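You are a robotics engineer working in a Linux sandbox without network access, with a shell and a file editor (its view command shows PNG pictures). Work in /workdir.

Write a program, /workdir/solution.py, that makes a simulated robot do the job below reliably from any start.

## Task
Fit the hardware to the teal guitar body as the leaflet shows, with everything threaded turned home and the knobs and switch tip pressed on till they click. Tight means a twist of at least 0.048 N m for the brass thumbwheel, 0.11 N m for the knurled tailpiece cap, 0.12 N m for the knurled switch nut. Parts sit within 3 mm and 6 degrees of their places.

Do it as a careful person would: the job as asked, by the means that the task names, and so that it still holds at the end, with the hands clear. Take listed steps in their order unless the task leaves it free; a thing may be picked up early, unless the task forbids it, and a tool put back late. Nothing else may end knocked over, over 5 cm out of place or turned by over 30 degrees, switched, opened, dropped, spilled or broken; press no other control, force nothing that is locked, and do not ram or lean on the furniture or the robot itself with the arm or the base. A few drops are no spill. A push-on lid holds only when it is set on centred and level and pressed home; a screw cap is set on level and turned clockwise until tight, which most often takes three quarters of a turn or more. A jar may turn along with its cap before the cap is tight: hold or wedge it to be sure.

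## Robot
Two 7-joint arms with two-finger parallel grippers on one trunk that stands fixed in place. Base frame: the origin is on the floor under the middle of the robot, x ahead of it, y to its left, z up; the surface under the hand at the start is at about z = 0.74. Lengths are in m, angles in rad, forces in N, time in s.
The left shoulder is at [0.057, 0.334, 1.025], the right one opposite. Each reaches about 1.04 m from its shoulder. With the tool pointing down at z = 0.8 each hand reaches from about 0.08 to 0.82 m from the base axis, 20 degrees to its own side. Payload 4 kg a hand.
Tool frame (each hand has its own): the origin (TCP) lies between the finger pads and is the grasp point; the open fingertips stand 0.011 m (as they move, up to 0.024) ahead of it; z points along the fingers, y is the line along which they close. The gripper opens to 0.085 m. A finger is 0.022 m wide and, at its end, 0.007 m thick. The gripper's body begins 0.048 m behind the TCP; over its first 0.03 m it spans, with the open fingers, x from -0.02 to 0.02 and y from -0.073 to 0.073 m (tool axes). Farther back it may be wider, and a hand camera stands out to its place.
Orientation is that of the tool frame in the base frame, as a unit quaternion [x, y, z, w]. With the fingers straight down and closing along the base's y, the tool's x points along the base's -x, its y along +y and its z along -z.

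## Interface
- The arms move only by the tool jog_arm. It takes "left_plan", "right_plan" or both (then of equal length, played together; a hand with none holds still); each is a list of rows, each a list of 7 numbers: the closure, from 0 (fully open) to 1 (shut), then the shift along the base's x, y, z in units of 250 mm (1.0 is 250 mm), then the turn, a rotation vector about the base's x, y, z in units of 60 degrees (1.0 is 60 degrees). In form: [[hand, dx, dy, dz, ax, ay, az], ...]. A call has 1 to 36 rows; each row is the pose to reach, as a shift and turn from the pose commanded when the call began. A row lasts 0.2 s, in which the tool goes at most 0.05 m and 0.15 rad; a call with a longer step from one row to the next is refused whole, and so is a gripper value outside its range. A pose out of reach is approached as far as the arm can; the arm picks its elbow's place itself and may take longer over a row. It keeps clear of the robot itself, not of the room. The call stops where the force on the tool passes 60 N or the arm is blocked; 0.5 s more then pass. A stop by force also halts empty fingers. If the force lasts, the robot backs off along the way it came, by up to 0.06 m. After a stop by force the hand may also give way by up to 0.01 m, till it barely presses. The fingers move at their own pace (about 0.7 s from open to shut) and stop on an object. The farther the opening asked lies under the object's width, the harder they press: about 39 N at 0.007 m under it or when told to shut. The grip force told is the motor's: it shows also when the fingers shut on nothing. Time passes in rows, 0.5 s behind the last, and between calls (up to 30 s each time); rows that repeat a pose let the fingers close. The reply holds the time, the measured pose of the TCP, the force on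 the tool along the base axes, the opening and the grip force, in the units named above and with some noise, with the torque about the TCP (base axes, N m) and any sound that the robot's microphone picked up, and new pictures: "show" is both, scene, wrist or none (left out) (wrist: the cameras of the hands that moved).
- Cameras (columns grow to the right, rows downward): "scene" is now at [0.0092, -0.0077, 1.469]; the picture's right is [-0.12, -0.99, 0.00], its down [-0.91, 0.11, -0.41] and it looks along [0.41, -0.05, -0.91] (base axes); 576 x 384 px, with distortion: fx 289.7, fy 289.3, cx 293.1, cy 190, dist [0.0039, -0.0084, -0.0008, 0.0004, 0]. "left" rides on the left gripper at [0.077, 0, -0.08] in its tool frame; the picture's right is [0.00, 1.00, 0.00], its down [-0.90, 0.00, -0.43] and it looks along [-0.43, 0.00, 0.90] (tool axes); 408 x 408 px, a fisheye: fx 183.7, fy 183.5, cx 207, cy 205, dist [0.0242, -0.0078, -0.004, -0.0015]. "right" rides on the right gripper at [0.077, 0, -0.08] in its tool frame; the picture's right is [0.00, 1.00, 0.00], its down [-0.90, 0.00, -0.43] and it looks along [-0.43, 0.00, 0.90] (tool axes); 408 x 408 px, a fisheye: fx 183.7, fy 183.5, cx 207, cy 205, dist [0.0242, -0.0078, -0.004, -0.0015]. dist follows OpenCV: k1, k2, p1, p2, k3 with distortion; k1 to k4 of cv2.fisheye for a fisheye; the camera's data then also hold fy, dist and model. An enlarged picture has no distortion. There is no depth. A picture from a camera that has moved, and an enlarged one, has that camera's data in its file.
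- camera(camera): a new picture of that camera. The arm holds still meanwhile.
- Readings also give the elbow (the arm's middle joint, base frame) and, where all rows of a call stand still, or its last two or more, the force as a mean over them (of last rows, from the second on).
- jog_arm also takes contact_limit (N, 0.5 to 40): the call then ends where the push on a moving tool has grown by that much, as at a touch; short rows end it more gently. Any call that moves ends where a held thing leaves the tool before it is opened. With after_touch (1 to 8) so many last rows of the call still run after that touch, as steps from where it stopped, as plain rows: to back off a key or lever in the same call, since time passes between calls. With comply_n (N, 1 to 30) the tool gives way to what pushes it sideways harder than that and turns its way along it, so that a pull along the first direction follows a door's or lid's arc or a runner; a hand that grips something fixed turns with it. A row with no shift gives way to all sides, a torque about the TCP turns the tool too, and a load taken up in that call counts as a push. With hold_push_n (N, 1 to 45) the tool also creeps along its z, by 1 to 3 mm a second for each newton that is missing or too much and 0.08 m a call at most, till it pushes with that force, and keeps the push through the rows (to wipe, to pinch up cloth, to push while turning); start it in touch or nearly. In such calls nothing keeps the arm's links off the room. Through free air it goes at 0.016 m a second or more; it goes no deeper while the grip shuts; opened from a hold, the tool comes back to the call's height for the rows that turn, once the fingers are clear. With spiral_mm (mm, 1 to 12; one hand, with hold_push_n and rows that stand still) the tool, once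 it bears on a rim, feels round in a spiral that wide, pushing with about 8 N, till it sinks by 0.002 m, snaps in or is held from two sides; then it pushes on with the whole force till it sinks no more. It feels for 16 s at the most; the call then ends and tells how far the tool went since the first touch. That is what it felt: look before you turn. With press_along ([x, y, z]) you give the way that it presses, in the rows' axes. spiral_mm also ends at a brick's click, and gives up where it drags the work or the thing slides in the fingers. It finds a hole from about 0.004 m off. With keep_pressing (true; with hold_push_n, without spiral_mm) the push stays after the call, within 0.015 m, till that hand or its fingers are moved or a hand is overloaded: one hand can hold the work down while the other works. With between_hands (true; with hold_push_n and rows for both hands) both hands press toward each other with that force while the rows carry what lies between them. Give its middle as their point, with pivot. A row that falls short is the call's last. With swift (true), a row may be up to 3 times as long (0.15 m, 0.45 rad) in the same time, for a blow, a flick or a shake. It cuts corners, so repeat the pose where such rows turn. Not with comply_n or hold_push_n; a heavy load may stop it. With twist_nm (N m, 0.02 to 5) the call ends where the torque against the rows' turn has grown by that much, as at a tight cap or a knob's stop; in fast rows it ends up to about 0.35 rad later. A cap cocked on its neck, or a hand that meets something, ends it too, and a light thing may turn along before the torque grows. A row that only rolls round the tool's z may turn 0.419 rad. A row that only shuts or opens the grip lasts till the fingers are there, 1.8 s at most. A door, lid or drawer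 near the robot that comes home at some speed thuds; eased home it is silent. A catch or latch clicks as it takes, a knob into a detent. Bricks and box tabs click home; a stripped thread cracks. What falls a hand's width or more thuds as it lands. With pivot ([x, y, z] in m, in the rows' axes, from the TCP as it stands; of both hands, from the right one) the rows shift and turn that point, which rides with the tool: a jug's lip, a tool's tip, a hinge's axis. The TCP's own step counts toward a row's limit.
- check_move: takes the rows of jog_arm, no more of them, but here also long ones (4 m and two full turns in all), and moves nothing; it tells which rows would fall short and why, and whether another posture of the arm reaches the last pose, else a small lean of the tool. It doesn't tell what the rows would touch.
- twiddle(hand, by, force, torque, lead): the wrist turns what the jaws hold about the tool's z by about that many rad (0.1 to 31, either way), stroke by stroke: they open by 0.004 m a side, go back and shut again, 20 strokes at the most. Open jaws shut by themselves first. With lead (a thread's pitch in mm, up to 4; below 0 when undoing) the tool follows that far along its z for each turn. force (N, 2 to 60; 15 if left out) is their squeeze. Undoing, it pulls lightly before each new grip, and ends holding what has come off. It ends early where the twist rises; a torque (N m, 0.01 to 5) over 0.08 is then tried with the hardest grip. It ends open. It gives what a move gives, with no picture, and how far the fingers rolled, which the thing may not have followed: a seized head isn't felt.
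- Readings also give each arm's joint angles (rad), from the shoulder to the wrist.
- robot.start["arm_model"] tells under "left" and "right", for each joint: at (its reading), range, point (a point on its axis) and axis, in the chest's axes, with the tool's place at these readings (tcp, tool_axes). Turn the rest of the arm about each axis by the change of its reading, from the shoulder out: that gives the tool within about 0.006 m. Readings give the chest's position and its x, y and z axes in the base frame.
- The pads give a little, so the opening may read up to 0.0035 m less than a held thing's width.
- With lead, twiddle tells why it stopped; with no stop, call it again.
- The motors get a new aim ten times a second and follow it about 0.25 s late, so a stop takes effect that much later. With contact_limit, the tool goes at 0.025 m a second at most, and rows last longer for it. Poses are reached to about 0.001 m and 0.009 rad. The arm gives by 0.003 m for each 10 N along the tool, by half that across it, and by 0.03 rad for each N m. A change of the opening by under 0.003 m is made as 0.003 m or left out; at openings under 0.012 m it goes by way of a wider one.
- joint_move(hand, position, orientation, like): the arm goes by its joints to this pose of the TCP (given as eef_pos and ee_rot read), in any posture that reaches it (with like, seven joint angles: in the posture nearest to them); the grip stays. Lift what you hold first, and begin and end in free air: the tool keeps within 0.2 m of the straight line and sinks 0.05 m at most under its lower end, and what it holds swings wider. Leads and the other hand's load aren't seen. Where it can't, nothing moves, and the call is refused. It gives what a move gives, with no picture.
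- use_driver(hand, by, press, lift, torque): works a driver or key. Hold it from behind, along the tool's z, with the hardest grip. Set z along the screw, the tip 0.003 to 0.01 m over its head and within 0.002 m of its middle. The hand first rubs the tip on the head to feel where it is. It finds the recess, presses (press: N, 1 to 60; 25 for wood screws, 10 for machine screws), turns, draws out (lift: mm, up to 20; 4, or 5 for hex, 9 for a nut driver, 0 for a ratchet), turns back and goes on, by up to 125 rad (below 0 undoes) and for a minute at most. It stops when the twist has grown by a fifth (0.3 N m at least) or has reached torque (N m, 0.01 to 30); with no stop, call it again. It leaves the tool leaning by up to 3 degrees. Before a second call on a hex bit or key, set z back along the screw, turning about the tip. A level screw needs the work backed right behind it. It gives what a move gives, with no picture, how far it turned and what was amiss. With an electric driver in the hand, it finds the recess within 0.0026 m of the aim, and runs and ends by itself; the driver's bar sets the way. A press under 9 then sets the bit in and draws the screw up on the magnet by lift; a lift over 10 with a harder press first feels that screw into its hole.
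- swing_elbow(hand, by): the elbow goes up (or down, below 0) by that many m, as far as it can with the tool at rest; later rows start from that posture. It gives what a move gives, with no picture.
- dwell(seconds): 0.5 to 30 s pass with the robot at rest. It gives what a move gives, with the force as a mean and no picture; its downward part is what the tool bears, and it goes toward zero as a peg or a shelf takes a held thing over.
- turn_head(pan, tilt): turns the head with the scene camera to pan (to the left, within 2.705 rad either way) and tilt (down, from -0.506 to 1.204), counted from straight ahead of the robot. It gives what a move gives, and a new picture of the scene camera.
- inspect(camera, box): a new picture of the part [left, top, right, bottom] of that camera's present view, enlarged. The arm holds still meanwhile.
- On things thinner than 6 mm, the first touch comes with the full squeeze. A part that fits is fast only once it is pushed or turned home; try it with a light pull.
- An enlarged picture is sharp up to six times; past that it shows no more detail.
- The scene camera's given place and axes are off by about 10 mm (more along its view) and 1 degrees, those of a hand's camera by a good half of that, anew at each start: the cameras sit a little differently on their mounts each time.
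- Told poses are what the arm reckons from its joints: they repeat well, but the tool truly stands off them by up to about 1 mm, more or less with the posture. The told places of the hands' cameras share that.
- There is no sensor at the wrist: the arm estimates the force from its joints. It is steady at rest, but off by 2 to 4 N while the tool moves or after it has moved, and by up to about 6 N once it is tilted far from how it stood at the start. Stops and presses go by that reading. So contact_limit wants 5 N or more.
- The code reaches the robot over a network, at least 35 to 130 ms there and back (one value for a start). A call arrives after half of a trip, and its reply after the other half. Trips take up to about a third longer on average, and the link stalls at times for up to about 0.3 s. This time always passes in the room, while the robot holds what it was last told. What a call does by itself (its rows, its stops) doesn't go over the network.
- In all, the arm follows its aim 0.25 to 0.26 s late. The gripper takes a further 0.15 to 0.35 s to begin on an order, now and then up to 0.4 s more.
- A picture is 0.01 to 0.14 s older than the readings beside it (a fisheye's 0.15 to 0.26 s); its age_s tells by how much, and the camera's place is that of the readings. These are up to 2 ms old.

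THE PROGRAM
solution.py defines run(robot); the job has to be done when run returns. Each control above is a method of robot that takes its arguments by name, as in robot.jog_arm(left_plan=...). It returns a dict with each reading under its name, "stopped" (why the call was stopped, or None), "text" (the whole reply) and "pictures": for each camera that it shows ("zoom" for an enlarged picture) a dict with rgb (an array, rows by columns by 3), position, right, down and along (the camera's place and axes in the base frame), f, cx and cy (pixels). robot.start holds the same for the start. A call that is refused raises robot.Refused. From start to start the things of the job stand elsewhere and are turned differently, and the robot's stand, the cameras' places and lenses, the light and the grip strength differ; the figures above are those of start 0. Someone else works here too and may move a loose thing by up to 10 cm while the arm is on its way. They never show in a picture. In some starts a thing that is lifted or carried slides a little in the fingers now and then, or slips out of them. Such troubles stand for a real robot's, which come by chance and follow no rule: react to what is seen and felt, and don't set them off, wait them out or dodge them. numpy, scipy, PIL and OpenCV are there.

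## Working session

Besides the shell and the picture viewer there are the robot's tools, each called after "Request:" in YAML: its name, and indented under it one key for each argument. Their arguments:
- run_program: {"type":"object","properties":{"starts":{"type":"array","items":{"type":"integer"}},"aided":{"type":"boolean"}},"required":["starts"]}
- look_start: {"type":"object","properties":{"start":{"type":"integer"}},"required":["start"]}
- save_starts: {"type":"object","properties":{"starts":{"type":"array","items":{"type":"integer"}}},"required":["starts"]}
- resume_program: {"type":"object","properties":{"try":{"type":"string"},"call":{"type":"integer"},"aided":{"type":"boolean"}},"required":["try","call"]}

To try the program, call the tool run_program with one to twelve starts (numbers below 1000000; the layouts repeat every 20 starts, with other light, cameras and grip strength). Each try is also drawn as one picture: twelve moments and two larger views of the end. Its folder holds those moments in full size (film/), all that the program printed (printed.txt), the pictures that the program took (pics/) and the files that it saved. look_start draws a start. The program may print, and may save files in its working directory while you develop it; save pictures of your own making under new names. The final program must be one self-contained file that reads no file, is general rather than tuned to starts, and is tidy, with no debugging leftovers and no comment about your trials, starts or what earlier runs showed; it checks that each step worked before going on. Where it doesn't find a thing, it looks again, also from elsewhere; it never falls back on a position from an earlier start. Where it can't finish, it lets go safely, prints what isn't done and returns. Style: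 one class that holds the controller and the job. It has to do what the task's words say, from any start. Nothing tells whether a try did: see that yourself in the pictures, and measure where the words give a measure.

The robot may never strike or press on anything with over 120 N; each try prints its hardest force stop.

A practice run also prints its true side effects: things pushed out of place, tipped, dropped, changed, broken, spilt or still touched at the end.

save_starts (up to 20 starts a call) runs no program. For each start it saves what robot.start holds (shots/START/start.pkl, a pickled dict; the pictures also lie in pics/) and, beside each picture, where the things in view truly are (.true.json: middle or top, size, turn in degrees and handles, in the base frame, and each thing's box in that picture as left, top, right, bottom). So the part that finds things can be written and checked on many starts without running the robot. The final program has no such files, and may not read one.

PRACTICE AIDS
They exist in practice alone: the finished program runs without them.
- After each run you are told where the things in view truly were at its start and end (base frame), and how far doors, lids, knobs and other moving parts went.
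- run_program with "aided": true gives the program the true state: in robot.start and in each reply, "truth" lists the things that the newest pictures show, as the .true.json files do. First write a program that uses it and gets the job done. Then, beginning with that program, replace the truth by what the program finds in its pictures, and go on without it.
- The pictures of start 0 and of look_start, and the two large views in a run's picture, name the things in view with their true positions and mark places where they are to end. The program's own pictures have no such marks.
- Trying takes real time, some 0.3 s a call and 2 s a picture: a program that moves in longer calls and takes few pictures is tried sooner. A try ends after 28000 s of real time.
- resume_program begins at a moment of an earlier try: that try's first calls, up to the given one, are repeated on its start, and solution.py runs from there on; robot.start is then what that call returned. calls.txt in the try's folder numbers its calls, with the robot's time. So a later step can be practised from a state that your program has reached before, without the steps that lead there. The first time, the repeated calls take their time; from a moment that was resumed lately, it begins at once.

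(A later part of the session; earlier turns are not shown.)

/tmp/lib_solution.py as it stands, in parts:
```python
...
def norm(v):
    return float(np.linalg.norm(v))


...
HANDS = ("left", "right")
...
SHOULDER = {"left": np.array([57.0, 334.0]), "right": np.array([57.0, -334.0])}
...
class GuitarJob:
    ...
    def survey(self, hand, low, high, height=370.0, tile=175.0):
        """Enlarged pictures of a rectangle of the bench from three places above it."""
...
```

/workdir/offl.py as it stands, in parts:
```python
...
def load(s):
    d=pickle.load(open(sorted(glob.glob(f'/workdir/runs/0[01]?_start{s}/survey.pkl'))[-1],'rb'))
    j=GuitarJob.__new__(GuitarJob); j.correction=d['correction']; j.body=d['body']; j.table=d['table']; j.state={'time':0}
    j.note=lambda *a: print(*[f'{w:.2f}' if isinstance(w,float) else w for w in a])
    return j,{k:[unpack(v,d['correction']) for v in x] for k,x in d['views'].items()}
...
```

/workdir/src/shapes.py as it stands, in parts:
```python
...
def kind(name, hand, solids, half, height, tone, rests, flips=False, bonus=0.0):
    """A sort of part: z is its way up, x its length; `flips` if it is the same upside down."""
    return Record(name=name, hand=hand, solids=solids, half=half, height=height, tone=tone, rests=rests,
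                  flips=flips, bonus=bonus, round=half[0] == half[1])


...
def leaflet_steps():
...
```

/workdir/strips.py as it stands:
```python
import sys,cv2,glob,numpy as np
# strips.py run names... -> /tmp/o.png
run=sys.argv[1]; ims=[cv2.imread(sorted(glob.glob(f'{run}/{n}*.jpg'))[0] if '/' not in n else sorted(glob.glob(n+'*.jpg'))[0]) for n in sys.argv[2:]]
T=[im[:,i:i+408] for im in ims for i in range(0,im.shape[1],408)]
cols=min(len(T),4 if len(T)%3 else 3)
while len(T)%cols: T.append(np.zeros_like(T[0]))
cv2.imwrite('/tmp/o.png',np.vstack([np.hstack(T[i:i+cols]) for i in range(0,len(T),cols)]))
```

```bash
cd /workdir; for s in 0 16 3 13; do echo "#### $s"; grep -v -- '  ->' runs/015_start$s/log.txt | sed 's/array//g; s/the commanded pose now lies.*got//' | cut -c1-330; done
```

```text
#### 0
[12s 17r] ===== thumbwheel
[19s 39r] examined thumbwheel [429.45 405.8  756.89] [-0.28  0.04  0.63] tilt 0.00 fit 0.89
[23s 52r] hover [ 0.12 -0.02 -0.54] fit 0.87 0.95 yaw 0.26 cost 0.00 (27.6, 17.6)
[24s 55r] down -0.84 [-0.15 -0.24  0.84  0.14 -0.21  0.1 ]
[26s 63r] gripped 18.00 26.70 [-0.12  0.07  0.1   0.    0.    0.  ] [-1.9  0.   2.3]
[27s 67r] lifted 18.00 26.30
[34s 96r] target [0.23 0.15 0.13] 0.20 fit 0.56 yaw 0.26
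[37s 111r] in hand [ 0.36  0.   22.23] [ 0.31 -0.12 -0.04] [-0.01 -0.46 -0.  ] fit 0.95 w 18.00
[37s 111r] target [-0.14  0.82 -0.48] fit 0.78
[38s 114r] over entry [ 0.47  0.77 -0.41  0.05  0.11  0.06]
[39s 116r]   corrected [ 0.05 -0.7  -0.22  0.05  0.11  0.06]
[40s 118r]   corrected [-0.37  0.43 -0.22  0.05  0.11  0.06]
[42s 121r] lowered: foot at 19.32 wanted 3.00 [0.02 0.58 0.01 0.01 0.01 0.01] ('z 826.23', ([-1.2, -0.4,  1.1]), ([-0.03, -0.39,  0.14]), 'w 18.0', 26.1)
[60s 178r] spiral 1.02 [ 7.03 -5.41  2.02  0.2  -1.02  4.08] ('z 807.93', ([-8.4,  1.6, 10.3]), ([ 0.09, -0.08, -0.01]), 'w 17.5', 25.2) []
[61s 184r] lowered again 0.92 ('z 807.83', ([-7.2,  3. , 11.8]), ([-0.03,  0.11, -0.11]), 'w 17.5', 24.8)
[72s 208r] twiddle 0.07 1.12 [ 7.59 -5.16] yaw 0.13 -0.97 ('z 808.03', ([ 0.6, -0.3,  1.3]), ([0.12, 0.06, 0.06]), 'w 27.1', 0.0) ['fingers rolled: 0.14', 'strokes: 2', 'stopped: the twist at the wrist rose to the torque asked for']
[144s 359r] twiddle 0.10 1.22 [ 5.51 -5.52] yaw 2.22 2.87 ('z 808.13', ([-0.7,  0.3,  0.6]), ([ 0.  , -0.23,  0.  ]), 'w 26.9', 0.1) ['fingers rolled: 16.755', 'strokes: 7']
[215s 495r] twiddle 0.10 0.82 [ 4.35 -5.84] yaw 1.02 -1.28 ('z 807.73', ([-1.8,  0.5, -0.8]), ([-0.06, -0.37,  0.13]), 'w 25.9', 0.1) ['fingers rolled: 7.906', 'strokes: 8', 'stopped: the twist at the wrist rose to the torque asked for']
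[227s 523r] twiddle 0.14 0.92 [ 3.45 -6.71] yaw 0.85 -1.15 ('z 807.83', ([-0.6, -0.8, -0.8]), ([ 0.3 , -0.17,  0.2 ]), 'w 25.9', 0.1) ['fingers rolled: 0.035', 'strokes: 2', 'stopped: the twist at the wrist rose to the torque asked for']
[238s 548r] twiddle 0.20 0.72 [ 2.74 -7.53] yaw 0.61 -0.96 ('z 807.63', ([-0.1,  1.1,  0.5]), ([-0.11, -0.04,  0.19]), 'w 25.9', 0.0) ['fingers rolled: 0.035', 'strokes: 2', 'stopped: the twist at the wrist rose to the torque asked for']
[250s 571r] twiddle 0.30 0.62 [ 2.57 -7.68] yaw 0.50 -0.87 ('z 807.53', ([0.6, 0.5, 0.3]), ([0.05, 0.03, 0.09]), 'w 26.4', 0.0) ['fingers rolled: 0.035', 'strokes: 2', 'stopped: the twist at the wrist rose to the torque asked for']
[258s 583r] ended at [ 0.05  0.19 -1.07 -0.46  1.12  0.  ] fit 0.27
#### 16
[12s 15r] ===== tailpiece
[19s 56r] examined tailpiece [714.73 528.14 754.35] [-0.21  0.08  0.88] tilt 0.00 fit 0.83
[23s 64r] hover [-0.06  0.02 -0.06] fit 0.82 0.83 yaw -0.03 cost 0.00 (27.7, 17.7)
[24s 69r] down -0.45 [-0.64 -0.16  0.44 -0.34  0.12  0.07]
[26s 75r] gripped 18.10 22.20 [ 0.1  -0.   -0.3   0.    0.   -0.57] [ 0.1 -1.2  0.1]
[27s 78r] lifted 18.10 22.60
[34s 109r] target [-0.35 -1.12 -0.43] -0.04 fit 0.76 yaw -0.00
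[36s 120r] in hand [ 0.5   0.   20.53] [ 0.18  0.04 -0.11] [-0.   -0.14  0.2 ] fit 0.82 w 18.10
[36s 120r] target [-0.03 -0.04 -0.09] fit 0.73
[38s 125r] over entry [ 0.23  0.01  0.05  0.22  0.09 -0.14]
[39s 126r]   corrected [ 0.33  0.01  0.15  0.22  0.2  -0.14]
[39s 128r]   corrected [-0.77  0.11  0.04 -0.46 -0.14 -0.14]
[41s 131r] lowered: foot at 25.86 wanted 3.00 [ 0.36 -0.09 -0.01 -0.03  0.11 -0.01] ('z 835.94', ([-0.8, -0.2,  0.7]), ([-0.08, -0.15, -0.12]), 'w 18.1', 22.5)
[47s 149r] spiral 3.66 [-0.37 -0.69 -0.66 -0.12 -0.03 -0.14] ('z 813.74', ([-0.4, -0.2,  1.7]), ([-0.15, -0.05,  0.08]), 'w 18.1', 22.8) ['stopped in row 3 (left hand): it sank and bears again, or is held from two sides; the commanded pose is now the measured one']
[48s 154r] lowered again 3.66 ('z 813.74', ([-0.2,  0.1,  1.3]), ([-0.19, -0.14,  0.07]), 'w 18.1', 23.2)
[56s 173r] ended at [  -0.81    0.33   -0.23    0.55   -0.42 -178.95] fit 0.81
[56s 173r] ===== tailpiece cap
[65s 189r] examined tailpiece cap [497.61 438.24 754.25] [ 0.09 -0.1   0.61] tilt 0.00 fit 0.84
[69s 198r] hover [ 0.02  0.02 -0.1 ] fit 0.86 0.89 yaw 0.26 cost 0.00 (25.7, 15.7)
[71s 201r] down -1.02 [ 0.19  0.07  1.02 -0.23 -0.03  0.08]
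[72s 202r] gripped 15.20 24.40 [-0.1  -0.03  0.3   0.01 -0.11 -0.  ] [ 1.   0.5 -0.8]
[73s 206r] lifted 15.20 24.00
[80s 227r] target [-0.18 -0.17 -0.02] 0.01 fit 0.92 yaw -0.79
[82s 234r] in hand [-0.04  0.   19.41] [ 0.15 -0.02 -0.03] [0.02 0.07 0.  ] fit 0.96 w 15.20
[82s 234r] target [-0.09  0.08  0.18] fit 0.88
[84s 237r] over entry [ 0.56 -0.34  0.31  0.02  0.21 -0.14]
[84s 239r]   corrected [-0.5   0.01  0.01  0.2  -0.24  0.37]
[85s 241r]   corrected [-0.29  0.37 -0.09 -0.47 -0.08 -0.14]
[87s 245r] lowered: foot at 22.69 wanted 16.70 [ 0.11 -0.51 -0.02  0.09 -0.01  0.05] ('z 831.90', ([ 1.6,  0.5, -1.7]), ([-0.07,  0.2 ,  0.1 ]), 'w 15.2', 24.3)
[148s 372r] twiddle 0.15 20.19 [-0.59 -0.48] yaw 2.70 2.96 ('z 829.40', ([-1. ,  0.2, -0.3]), ([-0.04, -0.3 , -0.1 ]), 'w 24.4', 0.1) ['fingers rolled: 15.359', 'strokes: 6']
[209s 491r] twiddle 0.15 18.59 [-0.51 -0.41] yaw -1.06 0.80 ('z 827.80', ([0.1, 0.6, 2.5]), ([-0.17, -0.03,  0.07]), 'w 24.4', 0.0) ['fingers rolled: 9.669', 'strokes: 6', 'stopped: the twist at the wrist rose to the torque asked for']
[257s 584r] twiddle 0.20 18.59 [-0.51 -0.55] yaw -1.80 1.40 ('z 827.80', ([-1.6,  2.4,  0.4]), ([-0.49, -0.24,  0.07]), 'w 24.4', 0.0) ['fingers rolled: 4.119', 'strokes: 7', 'stopped: the twist at the wrist rose to the torque asked for']
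[324s 703r] twiddle 0.30 18.09 [-0.44 -0.2 ] yaw -0.51 0.33 ('z 827.30', ([ 0.7,  0.2, -0.2]), ([-0.18,  0.05, -0.01]), 'w 24.4', 0.1) ['fingers rolled: 8.151', 'strokes: 8']
[384s 824r] twiddle 0.30 18.39 [0.55 0.79] yaw -1.74 1.33 ('z 827.60', ([-0.8, -0.1, -1. ]), ([-0.05, -0.23, -0.08]), 'w 24.8', 0.0) ['fingers rolled: 7.505', 'strokes: 7']
[465s 981r] twiddle 0.30 18.09 [-0.44 -0.2 ] yaw -2.33 1.82 ('z 827.30', ([-0.3,  1.2,  0.9]), ([-0.16,  0.01, -0.18]), 'w 24.8', 0.0) ['fingers rolled: 10.036', 'strokes: 9']
[474s 996r] ended at [  0.24   0.51   0.51   0.28   0.5  -59.69] fit 0.89
#### 3
[12s 16r] ===== switch washer
[19s 45r] examined switch washer [ 384.44 -190.1   754.61] [-0.33 -0.01 -0.07] tilt 0.00 fit 0.92
[22s 56r] hover [-0.1   0.17 -0.02] fit 0.91 0.95 yaw 0.52 cost 0.00 (40, 30)
[24s 58r] down -0.03 [ 0.05 -0.59  0.03  0.06 -0.22  0.2 ]
[25s 66r] gripped 22.80 0.30 [ 0.31  0.87  0.4  -0.14  0.08  0.  ] [ 0.6 -0.6  0.5]
[26s 69r] lifted 22.40 0.00
[33s 90r] target [-0.21 -0.22  0.16] 0.19 fit 0.84 yaw 1.57
[36s 103r] in hand [-0.3  0.  22.5] [ 0.42 -0.14  0.04] [ 0.   -0.04 -0.  ] fit 0.21 w 22.40
[36s 104r] target [-0.02 -0.04  0.11] fit 0.86
[38s 106r] over entry [ 0.6  -0.19  0.71  0.41 -0.14  0.1 ]
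[39s 107r]   corrected [-0.31  0.3  -1.29 -0.16  0.1   0.11]
[40s 108r]   corrected [-0.4   0.3   1.31 -0.16  0.1   0.11]
[42s 112r] lowered: foot at 1.69 wanted 2.49 [ 0.29  0.01 -2.2   0.08 -0.46  0.11] ('z 807.78', ([ 1. , -0.1,  1.9]), ([0.01, 0.1 , 0.16]), 'w 22.4', 0.0)
[50s 134r] ended at [-0.01  0.27  0.36  2.68 -2.86 59.66] fit 0.32
[50s 134r] ===== switch nut
[58s 150r] examined switch nut [ 384.31 -245.16  756.82] [-0.47 -0.13 -0.05] tilt 0.00 fit 0.90
[61s 158r] hover [ 0.01  0.16 -0.3 ] fit 0.88 0.92 yaw 0.26 cost 0.00 (29.4, 19.4)
[63s 161r] down 0.13 [ 0.24 -0.02 -0.14  0.04 -0.34 -0.06]
[64s 165r] gripped 19.60 27.40 [-0.  -0.  -0.1  0.   0.   0. ] [-1.4  0.6 -0.7]
[65s 168r] lifted 19.60 27.30
[74s 190r] target [ 0.17  0.1  -0.  ] -0.15 fit 0.87 yaw 2.37
[76s 198r] in hand [-0.1   0.   23.55] [-0.49  0.    0.21] [ 0.04 -0.28  0.  ] fit 0.89 w 19.60
[76s 198r] target [-0.19 -0.1   0.15] fit 0.89
[79s 202r] over entry [-0.14 -0.54 -0.23 -0.09 -0.25 -0.15]
[79s 204r]   corrected [-0.35 -0.04 -0.43 -0.09 -0.25 -0.15]
[80s 205r]   corrected [-0.78  1.37  0.27  0.19  0.13  0.21]
[81s 209r] lowered: foot at 7.43 wanted 2.00 [ 0.99 -1.12 -0.2   0.05  0.03  0.06] ('z 816.89', ([-0.5, -0.5, -1.1]), ([-0.09,  0.03,  0.1 ]), 'w 18.9', 24.8)
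[99s 259r] spiral -0.57 [-3.06  6.73  2.58 -0.4   0.49 -1.64] ('z 808.89', ([-3.9,  4.1,  5.2]), ([-0.19,  0.15,  0.  ]), 'w 18.4', 24.8) []
[100s 263r] lowered again -0.57 ('z 808.89', ([-0.3, -0.2, -0.1]), ([-0.16,  0.  ,  0.01]), 'w 18.4', 25.5)
[170s 401r] twiddle 0.15 -1.97 [-4.76  7.01] yaw -1.56 -1.93 ('z 807.49', ([-0.6,  0.2, -0.1]), ([-0.01, -0.15,  0.02]), 'w 28.4', 0.2) ['fingers rolled: 10.193', 'strokes: 9']
[232s 515r] twiddle 0.15 -1.87 [-4.83  6.94] yaw 0.19 -0.57 ('z 807.59', ([ 0.2,  0.5, -1.2]), ([-0.15,  0.07,  0.06]), 'w 28.1', 0.1) ['fingers rolled: 4.643', 'strokes: 7']
[300s 625r] twiddle 0.15 -1.67 [-4.61  6.16] yaw 0.85 -0.06 ('z 807.79', ([ 0.1,  1.8, -0.1]), ([-0.27, -0.13, -0.02]), 'w 29.6', 0.0) ['fingers rolled: 4.712', 'strokes: 9']
[309s 640r] ended at [  0.17   0.31   0.16   4.11   1.31 119.32] fit 0.20
#### 13
[12s 18r] ===== amber knob
[20s 54r] examined amber knob [449.26 352.46 755.55] [-0.53  0.37 -0.39] tilt 0.00 fit 0.95
[24s 69r] hover [-0.03  0.07  0.15] fit 0.91 0.86 yaw -0.00 cost 0.00 (33.5, 23.5)
[26s 71r] down -1.01 [-0.2  -0.42  1.03 -0.    0.    0.11]
[28s 72r] gripped 22.30 26.90 [ 0.9  -0.4  -0.1  -0.11  0.    0.  ] [ 0.4  0.3 -0.5]
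[29s 75r] lifted 22.30 27.50
[35s 104r] target [-1.08  0.36 -0.6 ] 0.29 fit 0.91 yaw 0.01
[38s 116r] in hand [-0.7   0.   19.18] [-0.26 -0.05 -0.11] [-0.07  0.2  -0.  ] fit 0.96 w 22.30
[38s 117r] target [-0.08 -0.08 -0.13] fit 0.91
[39s 121r] over entry [-0.29 -0.83 -0.38  0.05 -0.03  0.11]
[40s 122r]   corrected [ 0.08  0.88  0.72  0.05 -0.03  0.11]
[41s 125r]   corrected [-0.29 -0.63 -0.48  0.05 -0.03 -0.34]
[42s 128r] lowered: foot at 15.38 wanted 3.50 [ 0.33  0.29 -0.02  0.01 -0.01 -0.07] ('z 825.83', ([ 0.1, -1.7, -0.9]), ([ 0.12,  0.08, -0.05]), 'w 22.3', 26.8)
[60s 189r] spiral 4.18 [ 1.4  -0.39 -0.69 -0.41  0.3  -0.8 ] ('z 814.63', ([-1.3, -5.7,  7.8]), ([ 0.08, -0.35, -0.05]), 'w 22.3', 27.8) []
[61s 194r] lowered again 4.38 ('z 814.83', ([-0.4, -0.2,  1.7]), ([-0.02, -0.27, -0.06]), 'w 22.3', 27.5)
[68s 206r] touched top: foot 4.08 ('z 828.93', ([-0.2, -0.8,  0.5]), ([-0.07, -0.22, -0.02]), 'w 1.6', 0.3)
[69s 209r] press 3.58 ('z 828.43', ([-0.8, -1.9,  6.9]), ([ 0.02, -0.17, -0.07]), 'w 0.0', 5.7) []
[70s 211r] press 3.58 ('z 828.43', ([-2. , -1.2, 11.8]), ([ 0.04, -0.13, -0.06]), 'w 0.0', 25.3) []
[71s 213r] press 3.38 ('z 828.23', ([-3. , -0.8, 16.5]), ([ 0.03, -0.08, -0.07]), 'w 0.0', 24.9) []
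[72s 215r] press 2.28 ('z 827.13', ([-4.1, -0.1, 18.8]), ([ 0.02, -0.06, -0.04]), 'w 0.0', 24.7) ['heard: snap']
[73s 219r] press 2.18 ('z 827.03', ([-5.1,  0.6, 25.4]), ([ 0.04, -0.01, -0.04]), 'w 0.0', 24.6) []
[74s 221r] press 2.08 ('z 826.93', ([-6.3,  1.2, 30.1]), ([ 0.05,  0.04, -0.04]), 'w 0.0', 25.5) []
[75s 224r] press 2.08 ('z 826.93', ([-7.7,  1.9, 37.1]), ([ 0.06,  0.1 , -0.04]), 'w 0.0', 24.7) []
```

```bash
cd /workdir; cut -d']' -f2- runs/015_start14/log.txt
```

```text
 arrive [ 0.51 -1.4  -0.34  0.33 -0.15 -0.17]
   rested [ 0.51 -1.    0.06  0.33 -0.15 -0.17]
   lower [ 0.51 -0.2   0.06  0.33 -0.15 -0.17]
   fix 0 [ 0.11  0.1  -0.14 -0.14 -0.21 -0.05] [ 0.62 -0.09 -0.08]
   fix 0 [ 0.01 -0.2   0.06 -0.19  0.36 -0.05] [ 0.64 -0.29 -0.02]
   fix 0 [-0.09  0.2   0.16  0.23 -0.02  0.06] [ 0.55 -0.08  0.14]
   down [-0.09  0.1  -0.04  0.24  0.09  0.06]
 arrive [ 0.59 -1.2   0.26  0.34 -0.01 -0.34]
   rested [ 0.49 -0.8   0.46  0.34 -0.12 -0.34]
   lower [ 0.69 -0.8  -0.24  0.34 -0.12 -0.34]
   fix 1 [ 0.39  0.1  -0.04 -0.   -0.11  0.  ] [ 0.73 -0.3  -0.16]
   fix 1 [ 0.19 -0.3  -0.14  0.11 -0.12  0.  ] [ 0.73 -0.65 -0.28]
   fix 1 [ 0.19 -0.3  -0.14  0.11 -0.12  0.  ] [ 0.82 -0.8  -0.35]
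   down [-0.01  0.1   0.06  0.11 -0.12  0.  ]
 arrive [ 0.83 -0.31 -0.44  0.12 -0.11 -0.56]
   rested [ 1.03 -0.41 -0.24  0.12 -0.11 -0.56]
   lower [ 0.73 -0.71 -0.34  0.12 -0.11 -0.56]
   fix 2 [-0.47  0.39 -0.24  0.   -0.11 -0.56] [ 0.26 -0.31 -0.58]
   fix 2 [ 0.43  0.39  0.76  0.   -0.11 -0.56] [0.69 0.08 0.18]
   fix 2 [ 0.13 -0.91 -0.64  0.12 -0.11 -0.56] [ 0.82 -0.82 -0.46]
   down [-0.07  0.09 -0.74  0.11  0.   -0.56]
 arrive [ 0.35 -0.45 -0.44  0.   -0.11 -0.16]
   rested [ 0.65 -0.35 -0.14  0.   -0.11 -0.16]
   lower [ 0.75 -0.25 -0.44  0.12 -0.11 -0.16]
   fix 0 [-0.25 -0.55 -0.14  0.12 -0.11 -0.16] [ 0.5  -0.81 -0.58]
   fix 0 [-0.15  0.55 -0.14  0.   -0.11 -0.05] [ 0.35 -0.26 -0.72]
   fix 0 [ 0.25 -0.45  0.16 -0.    0.34  0.06] [ 0.61 -0.71 -0.56]
   down [ 0.35  0.15 -0.04  0.11  0.46 -0.16]
 arrive [ 1.33 -0.19  0.26  0.   -0.   -0.23]
   rested [ 0.93 -0.09  0.16 -0.01 -0.11 -0.23]
   lower [ 0.33 -0.09 -0.64  0.11 -0.01 -0.23]
   fix 1 [ 0.43 -0.09 -0.24 -0.01 -0.11 -0.23] [ 0.59 -0.14 -0.56]
   fix 1 [ 0.43 -0.09 -0.24 -0.01 -0.11 -0.23] [ 0.8  -0.18 -0.68]
   fix 1 [ 0.43 -0.09 -0.34 -0.01 -0.11 -0.23] [ 1.01 -0.23 -0.9 ]
   down [-0.37 -0.39  0.06  0.11 -0.01  0.23]
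 arrive [ 0.86 -0.93 -0.34  0.22 -0.23 -0.45]
   rested [ 0.56 -0.23 -0.34  0.11 -0.23 -0.34]
   lower [ 0.56 -0.23 -0.84  0.11 -0.23 -0.34]
   fix 2 [-0.34 -0.23  0.26  0.11 -0.23 -0.34] [ 0.22 -0.46 -0.58]
   fix 2 [-0.34 -0.33  0.46  0.11 -0.23 -0.34] [-0.12 -0.8  -0.12]
   fix 2 [ 0.76  0.67 -0.84  0.11 -0.23 -0.34] [ 0.64 -0.13 -0.96]
   down [ 0.46  0.57 -0.74  0.11 -0.23 -0.34]
 arrive [ 0.47 -0.37 -0.04  0.46 -0.08 -0.34]
   rested [ 0.67 -0.47  0.06  0.46 -0.08 -0.34]
   lower [ 0.67 -0.97 -0.54  0.46 -0.08 -0.34]
   fix 0 [-0.73  0.53 -0.54 -0.11 -0.01  0.11] [-0.07 -0.45 -1.08]
   fix 0 [ 0.87  0.33  0.66 -0.11 -0.12  0.11] [ 0.8  -0.12 -0.42]
   fix 0 [-0.43 -0.57 -0.64 -0.11 -0.01  0.11] [ 0.37 -0.69 -1.06]
   down [-0.33 -0.47 -0.04 -0.11 -0.12  0.11]
 arrive [-0.08 -0.6  -0.64  0.02 -0.11 -0.09]
   rested [-0.08 -0.7  -0.54  0.02 -0.11 -0.2 ]
   lower [ 0.22 -0.6  -0.24  0.02 -0.11 -0.2 ]
   fix 1 [ 0.22 -0.7  -0.04  0.02 -0.11 -0.2 ] [ 0.34 -1.01 -0.16]
   fix 1 [ 0.52  0.3  -0.94  0.02 -0.11 -0.2 ] [ 0.75 -0.36 -1.08]
   fix 1 [-0.28  0.4  -0.04  0.08  0.24  0.15] [ 0.21 -0.11 -0.65]
   down [-0.28  0.5   0.16  0.08  0.24  0.03]
 arrive [ 0.44 -0.54 -0.44  0.    0.   -0.38]
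   rested [ 0.14 -0.24 -0.44  0.    0.   -0.27]
   lower [ 0.24 -0.04 -1.04  0.    0.   -0.27]
   fix 2 [ 0.24 -0.14  0.06  0.    0.   -0.27] [ 0.47 -0.19 -0.98]
   fix 2 [ 0.24 -0.14 -0.04  0.    0.   -0.27] [ 0.71 -0.33 -1.02]
   fix 2 [ 0.24 -0.14 -0.04  0.    0.   -0.27] [ 0.95 -0.48 -1.06]
   down [-0.46 -0.24  0.06  0.    0.   -0.27]
```

```bash
cd /workdir
python3 strips.py runs/015_start3 001 002 runs/015_start0/002 runs/015_start13/002; python3 - <<'E'
import pickle,glob
d=pickle.load(open(sorted(glob.glob('/workdir/runs/0[01]?_start3/survey.pkl'))[-1],'rb')); print(d['body'][:3,3],d['correction'])
E
```

```text
[503.35507618  88.9525498  782.27920807] {'left': array([[ 9.99981396e-01, -4.90967717e-03, -3.61981524e-03,
         3.77361306e+00],
       [ 4.93280949e-03,  9.99967292e-01,  6.40948058e-03,
        -9.11931724e-02],
       [ 3.58822837e-03, -6.42721720e-03,  9.99972907e-01,
        -9.65502393e-01],
       [ 0.00000000e+00,  0.00000000e+00,  0.00000000e+00,
         1.00000000e+00]]), 'right': array([[ 0.99989535,  0.01274084,  0.00685289, -0.25549264],
       [-0.01270914,  0.99990842, -0.0046499 , -2.51052266],
       [-0.0069115 ,  0.00456232,  0.99996571, -3.8476636 ],
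       [ 0.        ,  0.        ,  0.        ,  1.        ]])}
```

View /tmp/o.png

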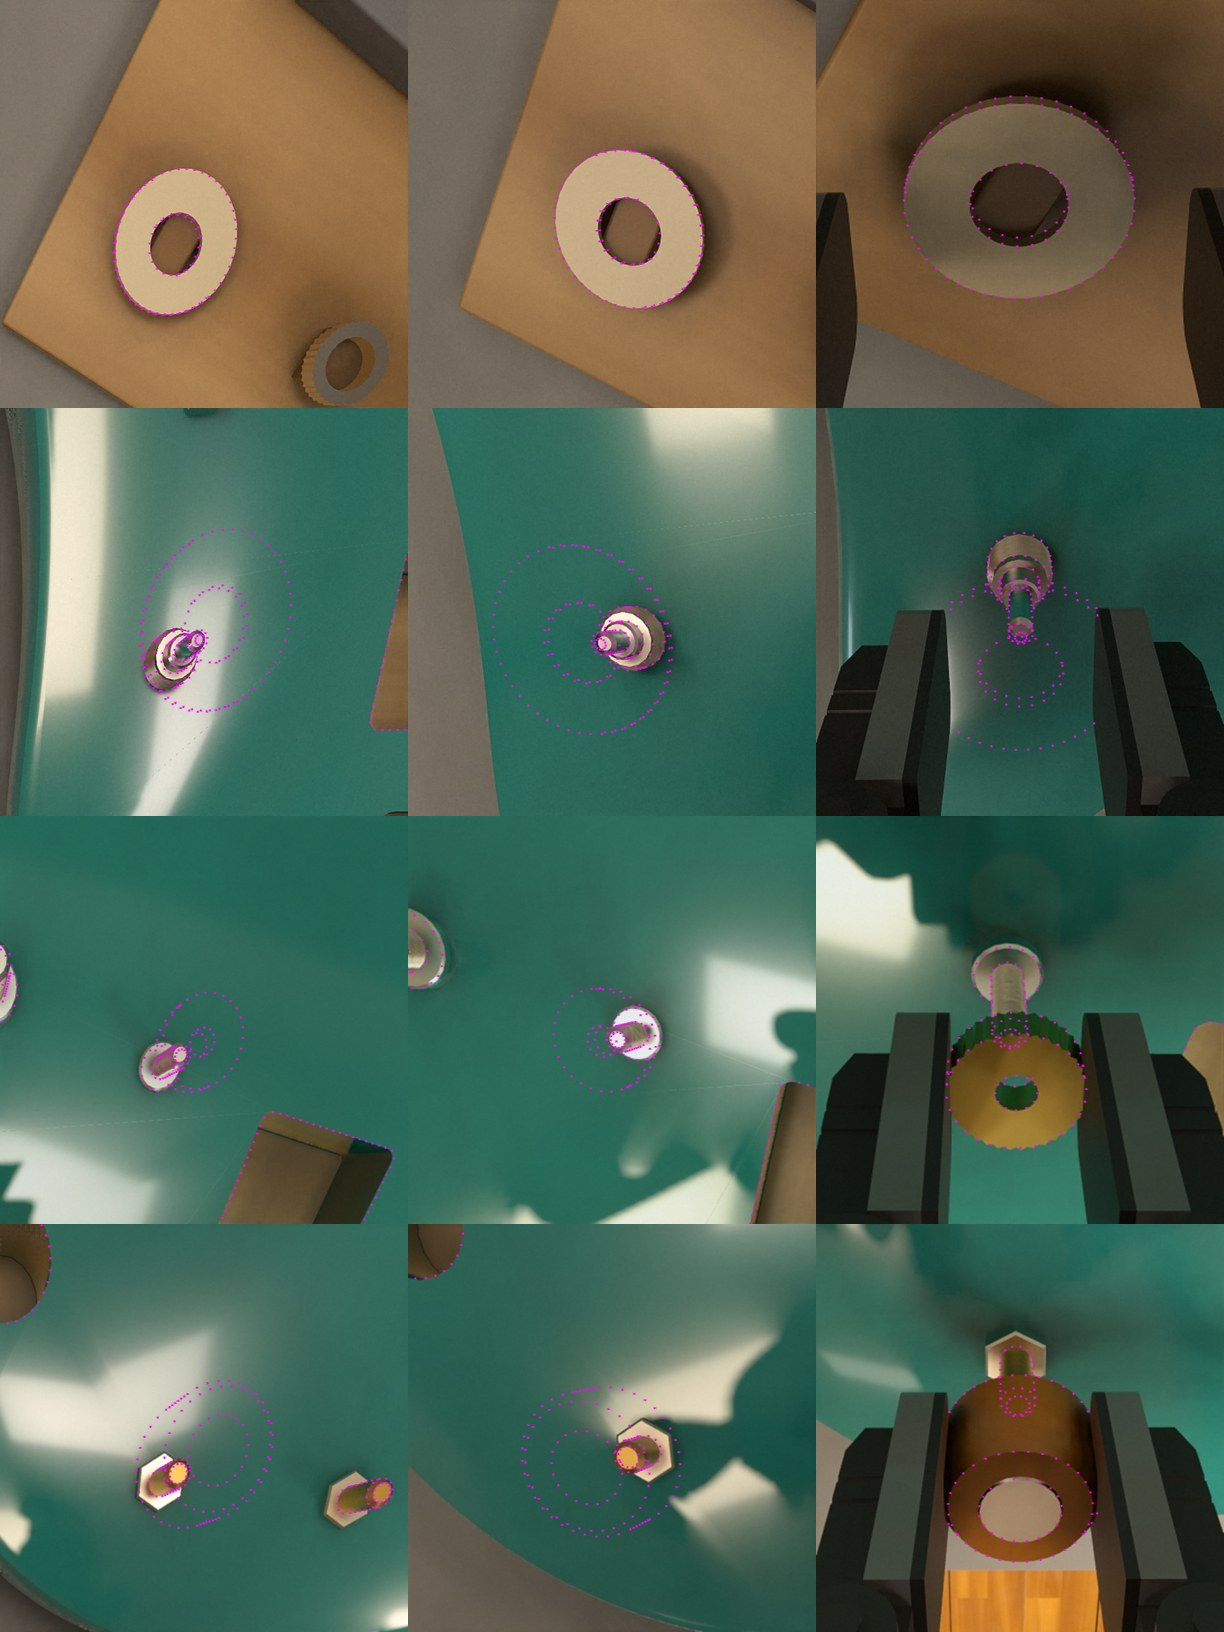

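```bash
cd /workdir; cat > /tmp/reach.py <<'E'
exec(open('/workdir/offl.py').read())
st=pickle.load(open('/workdir/shots/0/start.pkl','rb'))
m=st['arm_model']['left']; print(m)
for s in range(20):
    d=pickle.load(open(sorted(glob.glob(f'/workdir/runs/0[01]?_start{s}/survey.pkl'))[-1],'rb')); B=d['body']
    R=pickle.load(open(f'/workdir/found/{s}.pkl','rb')); out=[]
    for h in HANDS:
        ps=sorted([(norm(p[1][:2,3]-SHOULDER[h]),p[0]) for p in R[h][1]])
        ts=sorted([(norm((B@x.pose)[:2,3]-SHOULDER[h]),x.kind.name) for x in leaflet_steps() if x.kind.hand==h])
        out.append(f'{h[0]}: pick {ps[0][0]:.0f}..{ps[-1][0]:.0f} {ps[-1][1]:12s} place {ts[-1][0]:.0f}')
    print(s,B[:2,3].round(),*out,sep=' | ')
E
python3 /tmp/reach.py
```

```text
{'at': [-0.66061, 0.45029, -1.18403, 1.48528, 0.41626, 1.48318, 2.61695], 'range': [[-3.05433, 3.05433], [-2.19911, 2.19911], [-3.05433, 3.05433], [0.03491, 2.53073], [-3.05433, 3.05433], [-2.04204, 2.04204], [-3.05433, 3.05433]], 'point': [[0.06, 0.33, -0.1284], [0.0567, 0.3342, 0.0], [0.1251, 0.3955, 0.1894], [0.1947, 0.4465, 0.3814], [0.3718, 0.3375, 0.3659], [0.4631, 0.2846, 0.3567], [0.4631, 0.2843, 0.1893]], 'axis': [[0.0, 0.0, -1.0], [-0.6135, 0.7897, 0.0], [0.3437, 0.267, 0.9003], [0.4269, 0.8095, -0.4031], [0.8627, -0.4982, -0.0867], [0.5001, 0.866, -0.0003], [0.0006, -0.0007, -1.0]], 'slides': [False, False, False, False, False, False, False], 'tcp': [0.4632, 0.2842, 0.0472], 'tool_axes': [[-1.0, -0.001, -0.0006], [-0.001, 1.0, -0.0007], [0.0006, -0.0007, -1.0]]}
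0 | [464. -14.] | l: pick 289..552 tailpiece    place 518 | r: pick 278..553 pickup ring  place 536
1 | [466. 144.] | l: pick 307..635 jack plate   place 457 | r: pick 287..552 pickup ring  place 651
2 | [514. -15.] | l: pick 329..585 tailpiece    place 562 | r: pick 331..637 pickup ring  place 575
3 | [503.  89.] | l: pick 324..605 tailpiece    place 510 | r: pick 310..592 pickup ring  place 635
4 | [455.  77.] | l: pick 302..578 jack plate   place 468 | r: pick 233..567 pickup ring  place 593
5 | [570. -13.] | l: pick 377..662 jack plate   place 607 | r: pick 379..627 pickup ring  place 620
6 | [429.  42.] | l: pick 298..622 jack plate   place 461 | r: pick 276..575 pickup ring  place 550
7 | [566. -14.] | l: pick 384..698 tailpiece    place 607 | r: pick 340..666 pickup ring  place 617
8 | [575. -12.] | l: pick 402..682 tailpiece    place 618 | r: pick 371..652 pickup ring  place 627
9 | [509. 129.] | l: pick 325..689 jack plate   place 502 | r: pick 337..598 pickup ring  place 668
10 | [459.  83.] | l: pick 299..566 tailpiece    place 466 | r: pick 261..537 pickup ring  place 600
11 | [597.  83.] | l: pick 443..722 amber knob   place 607 | r: pick 389..713 pickup ring  place 702
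12 | [584.  38.] | l: pick 420..790 jack plate   place 606 | r: pick 394..736 pickup ring  place 663
13 | [571.  77.] | l: pick 393..630 tailpiece    place 576 | r: pick 372..688 pickup ring  place 676
14 | [461.  -8.] | l: pick 302..605 jack plate   place 512 | r: pick 279..573 pickup ring  place 538
15 | [451.  91.] | l: pick 287..622 jack plate   place 463 | r: pick 247..548 pickup ring  place 602
16 | [566. 136.] | l: pick 399..686 tailpiece    place 558 | r: pick 368..659 pickup ring  place 713
17 | [515.  35.] | l: pick 371..610 black knob   place 540 | r: pick 318..601 pickup ring  place 607
18 | [441. -14.] | l: pick 305..661 jack plate   place 494 | r: pick 271..563 pickup ring  place 518
19 | [452.  36.] | l: pick 283..617 jack plate   place 485 | r: pick 281..551 pickup ring  place 562
```

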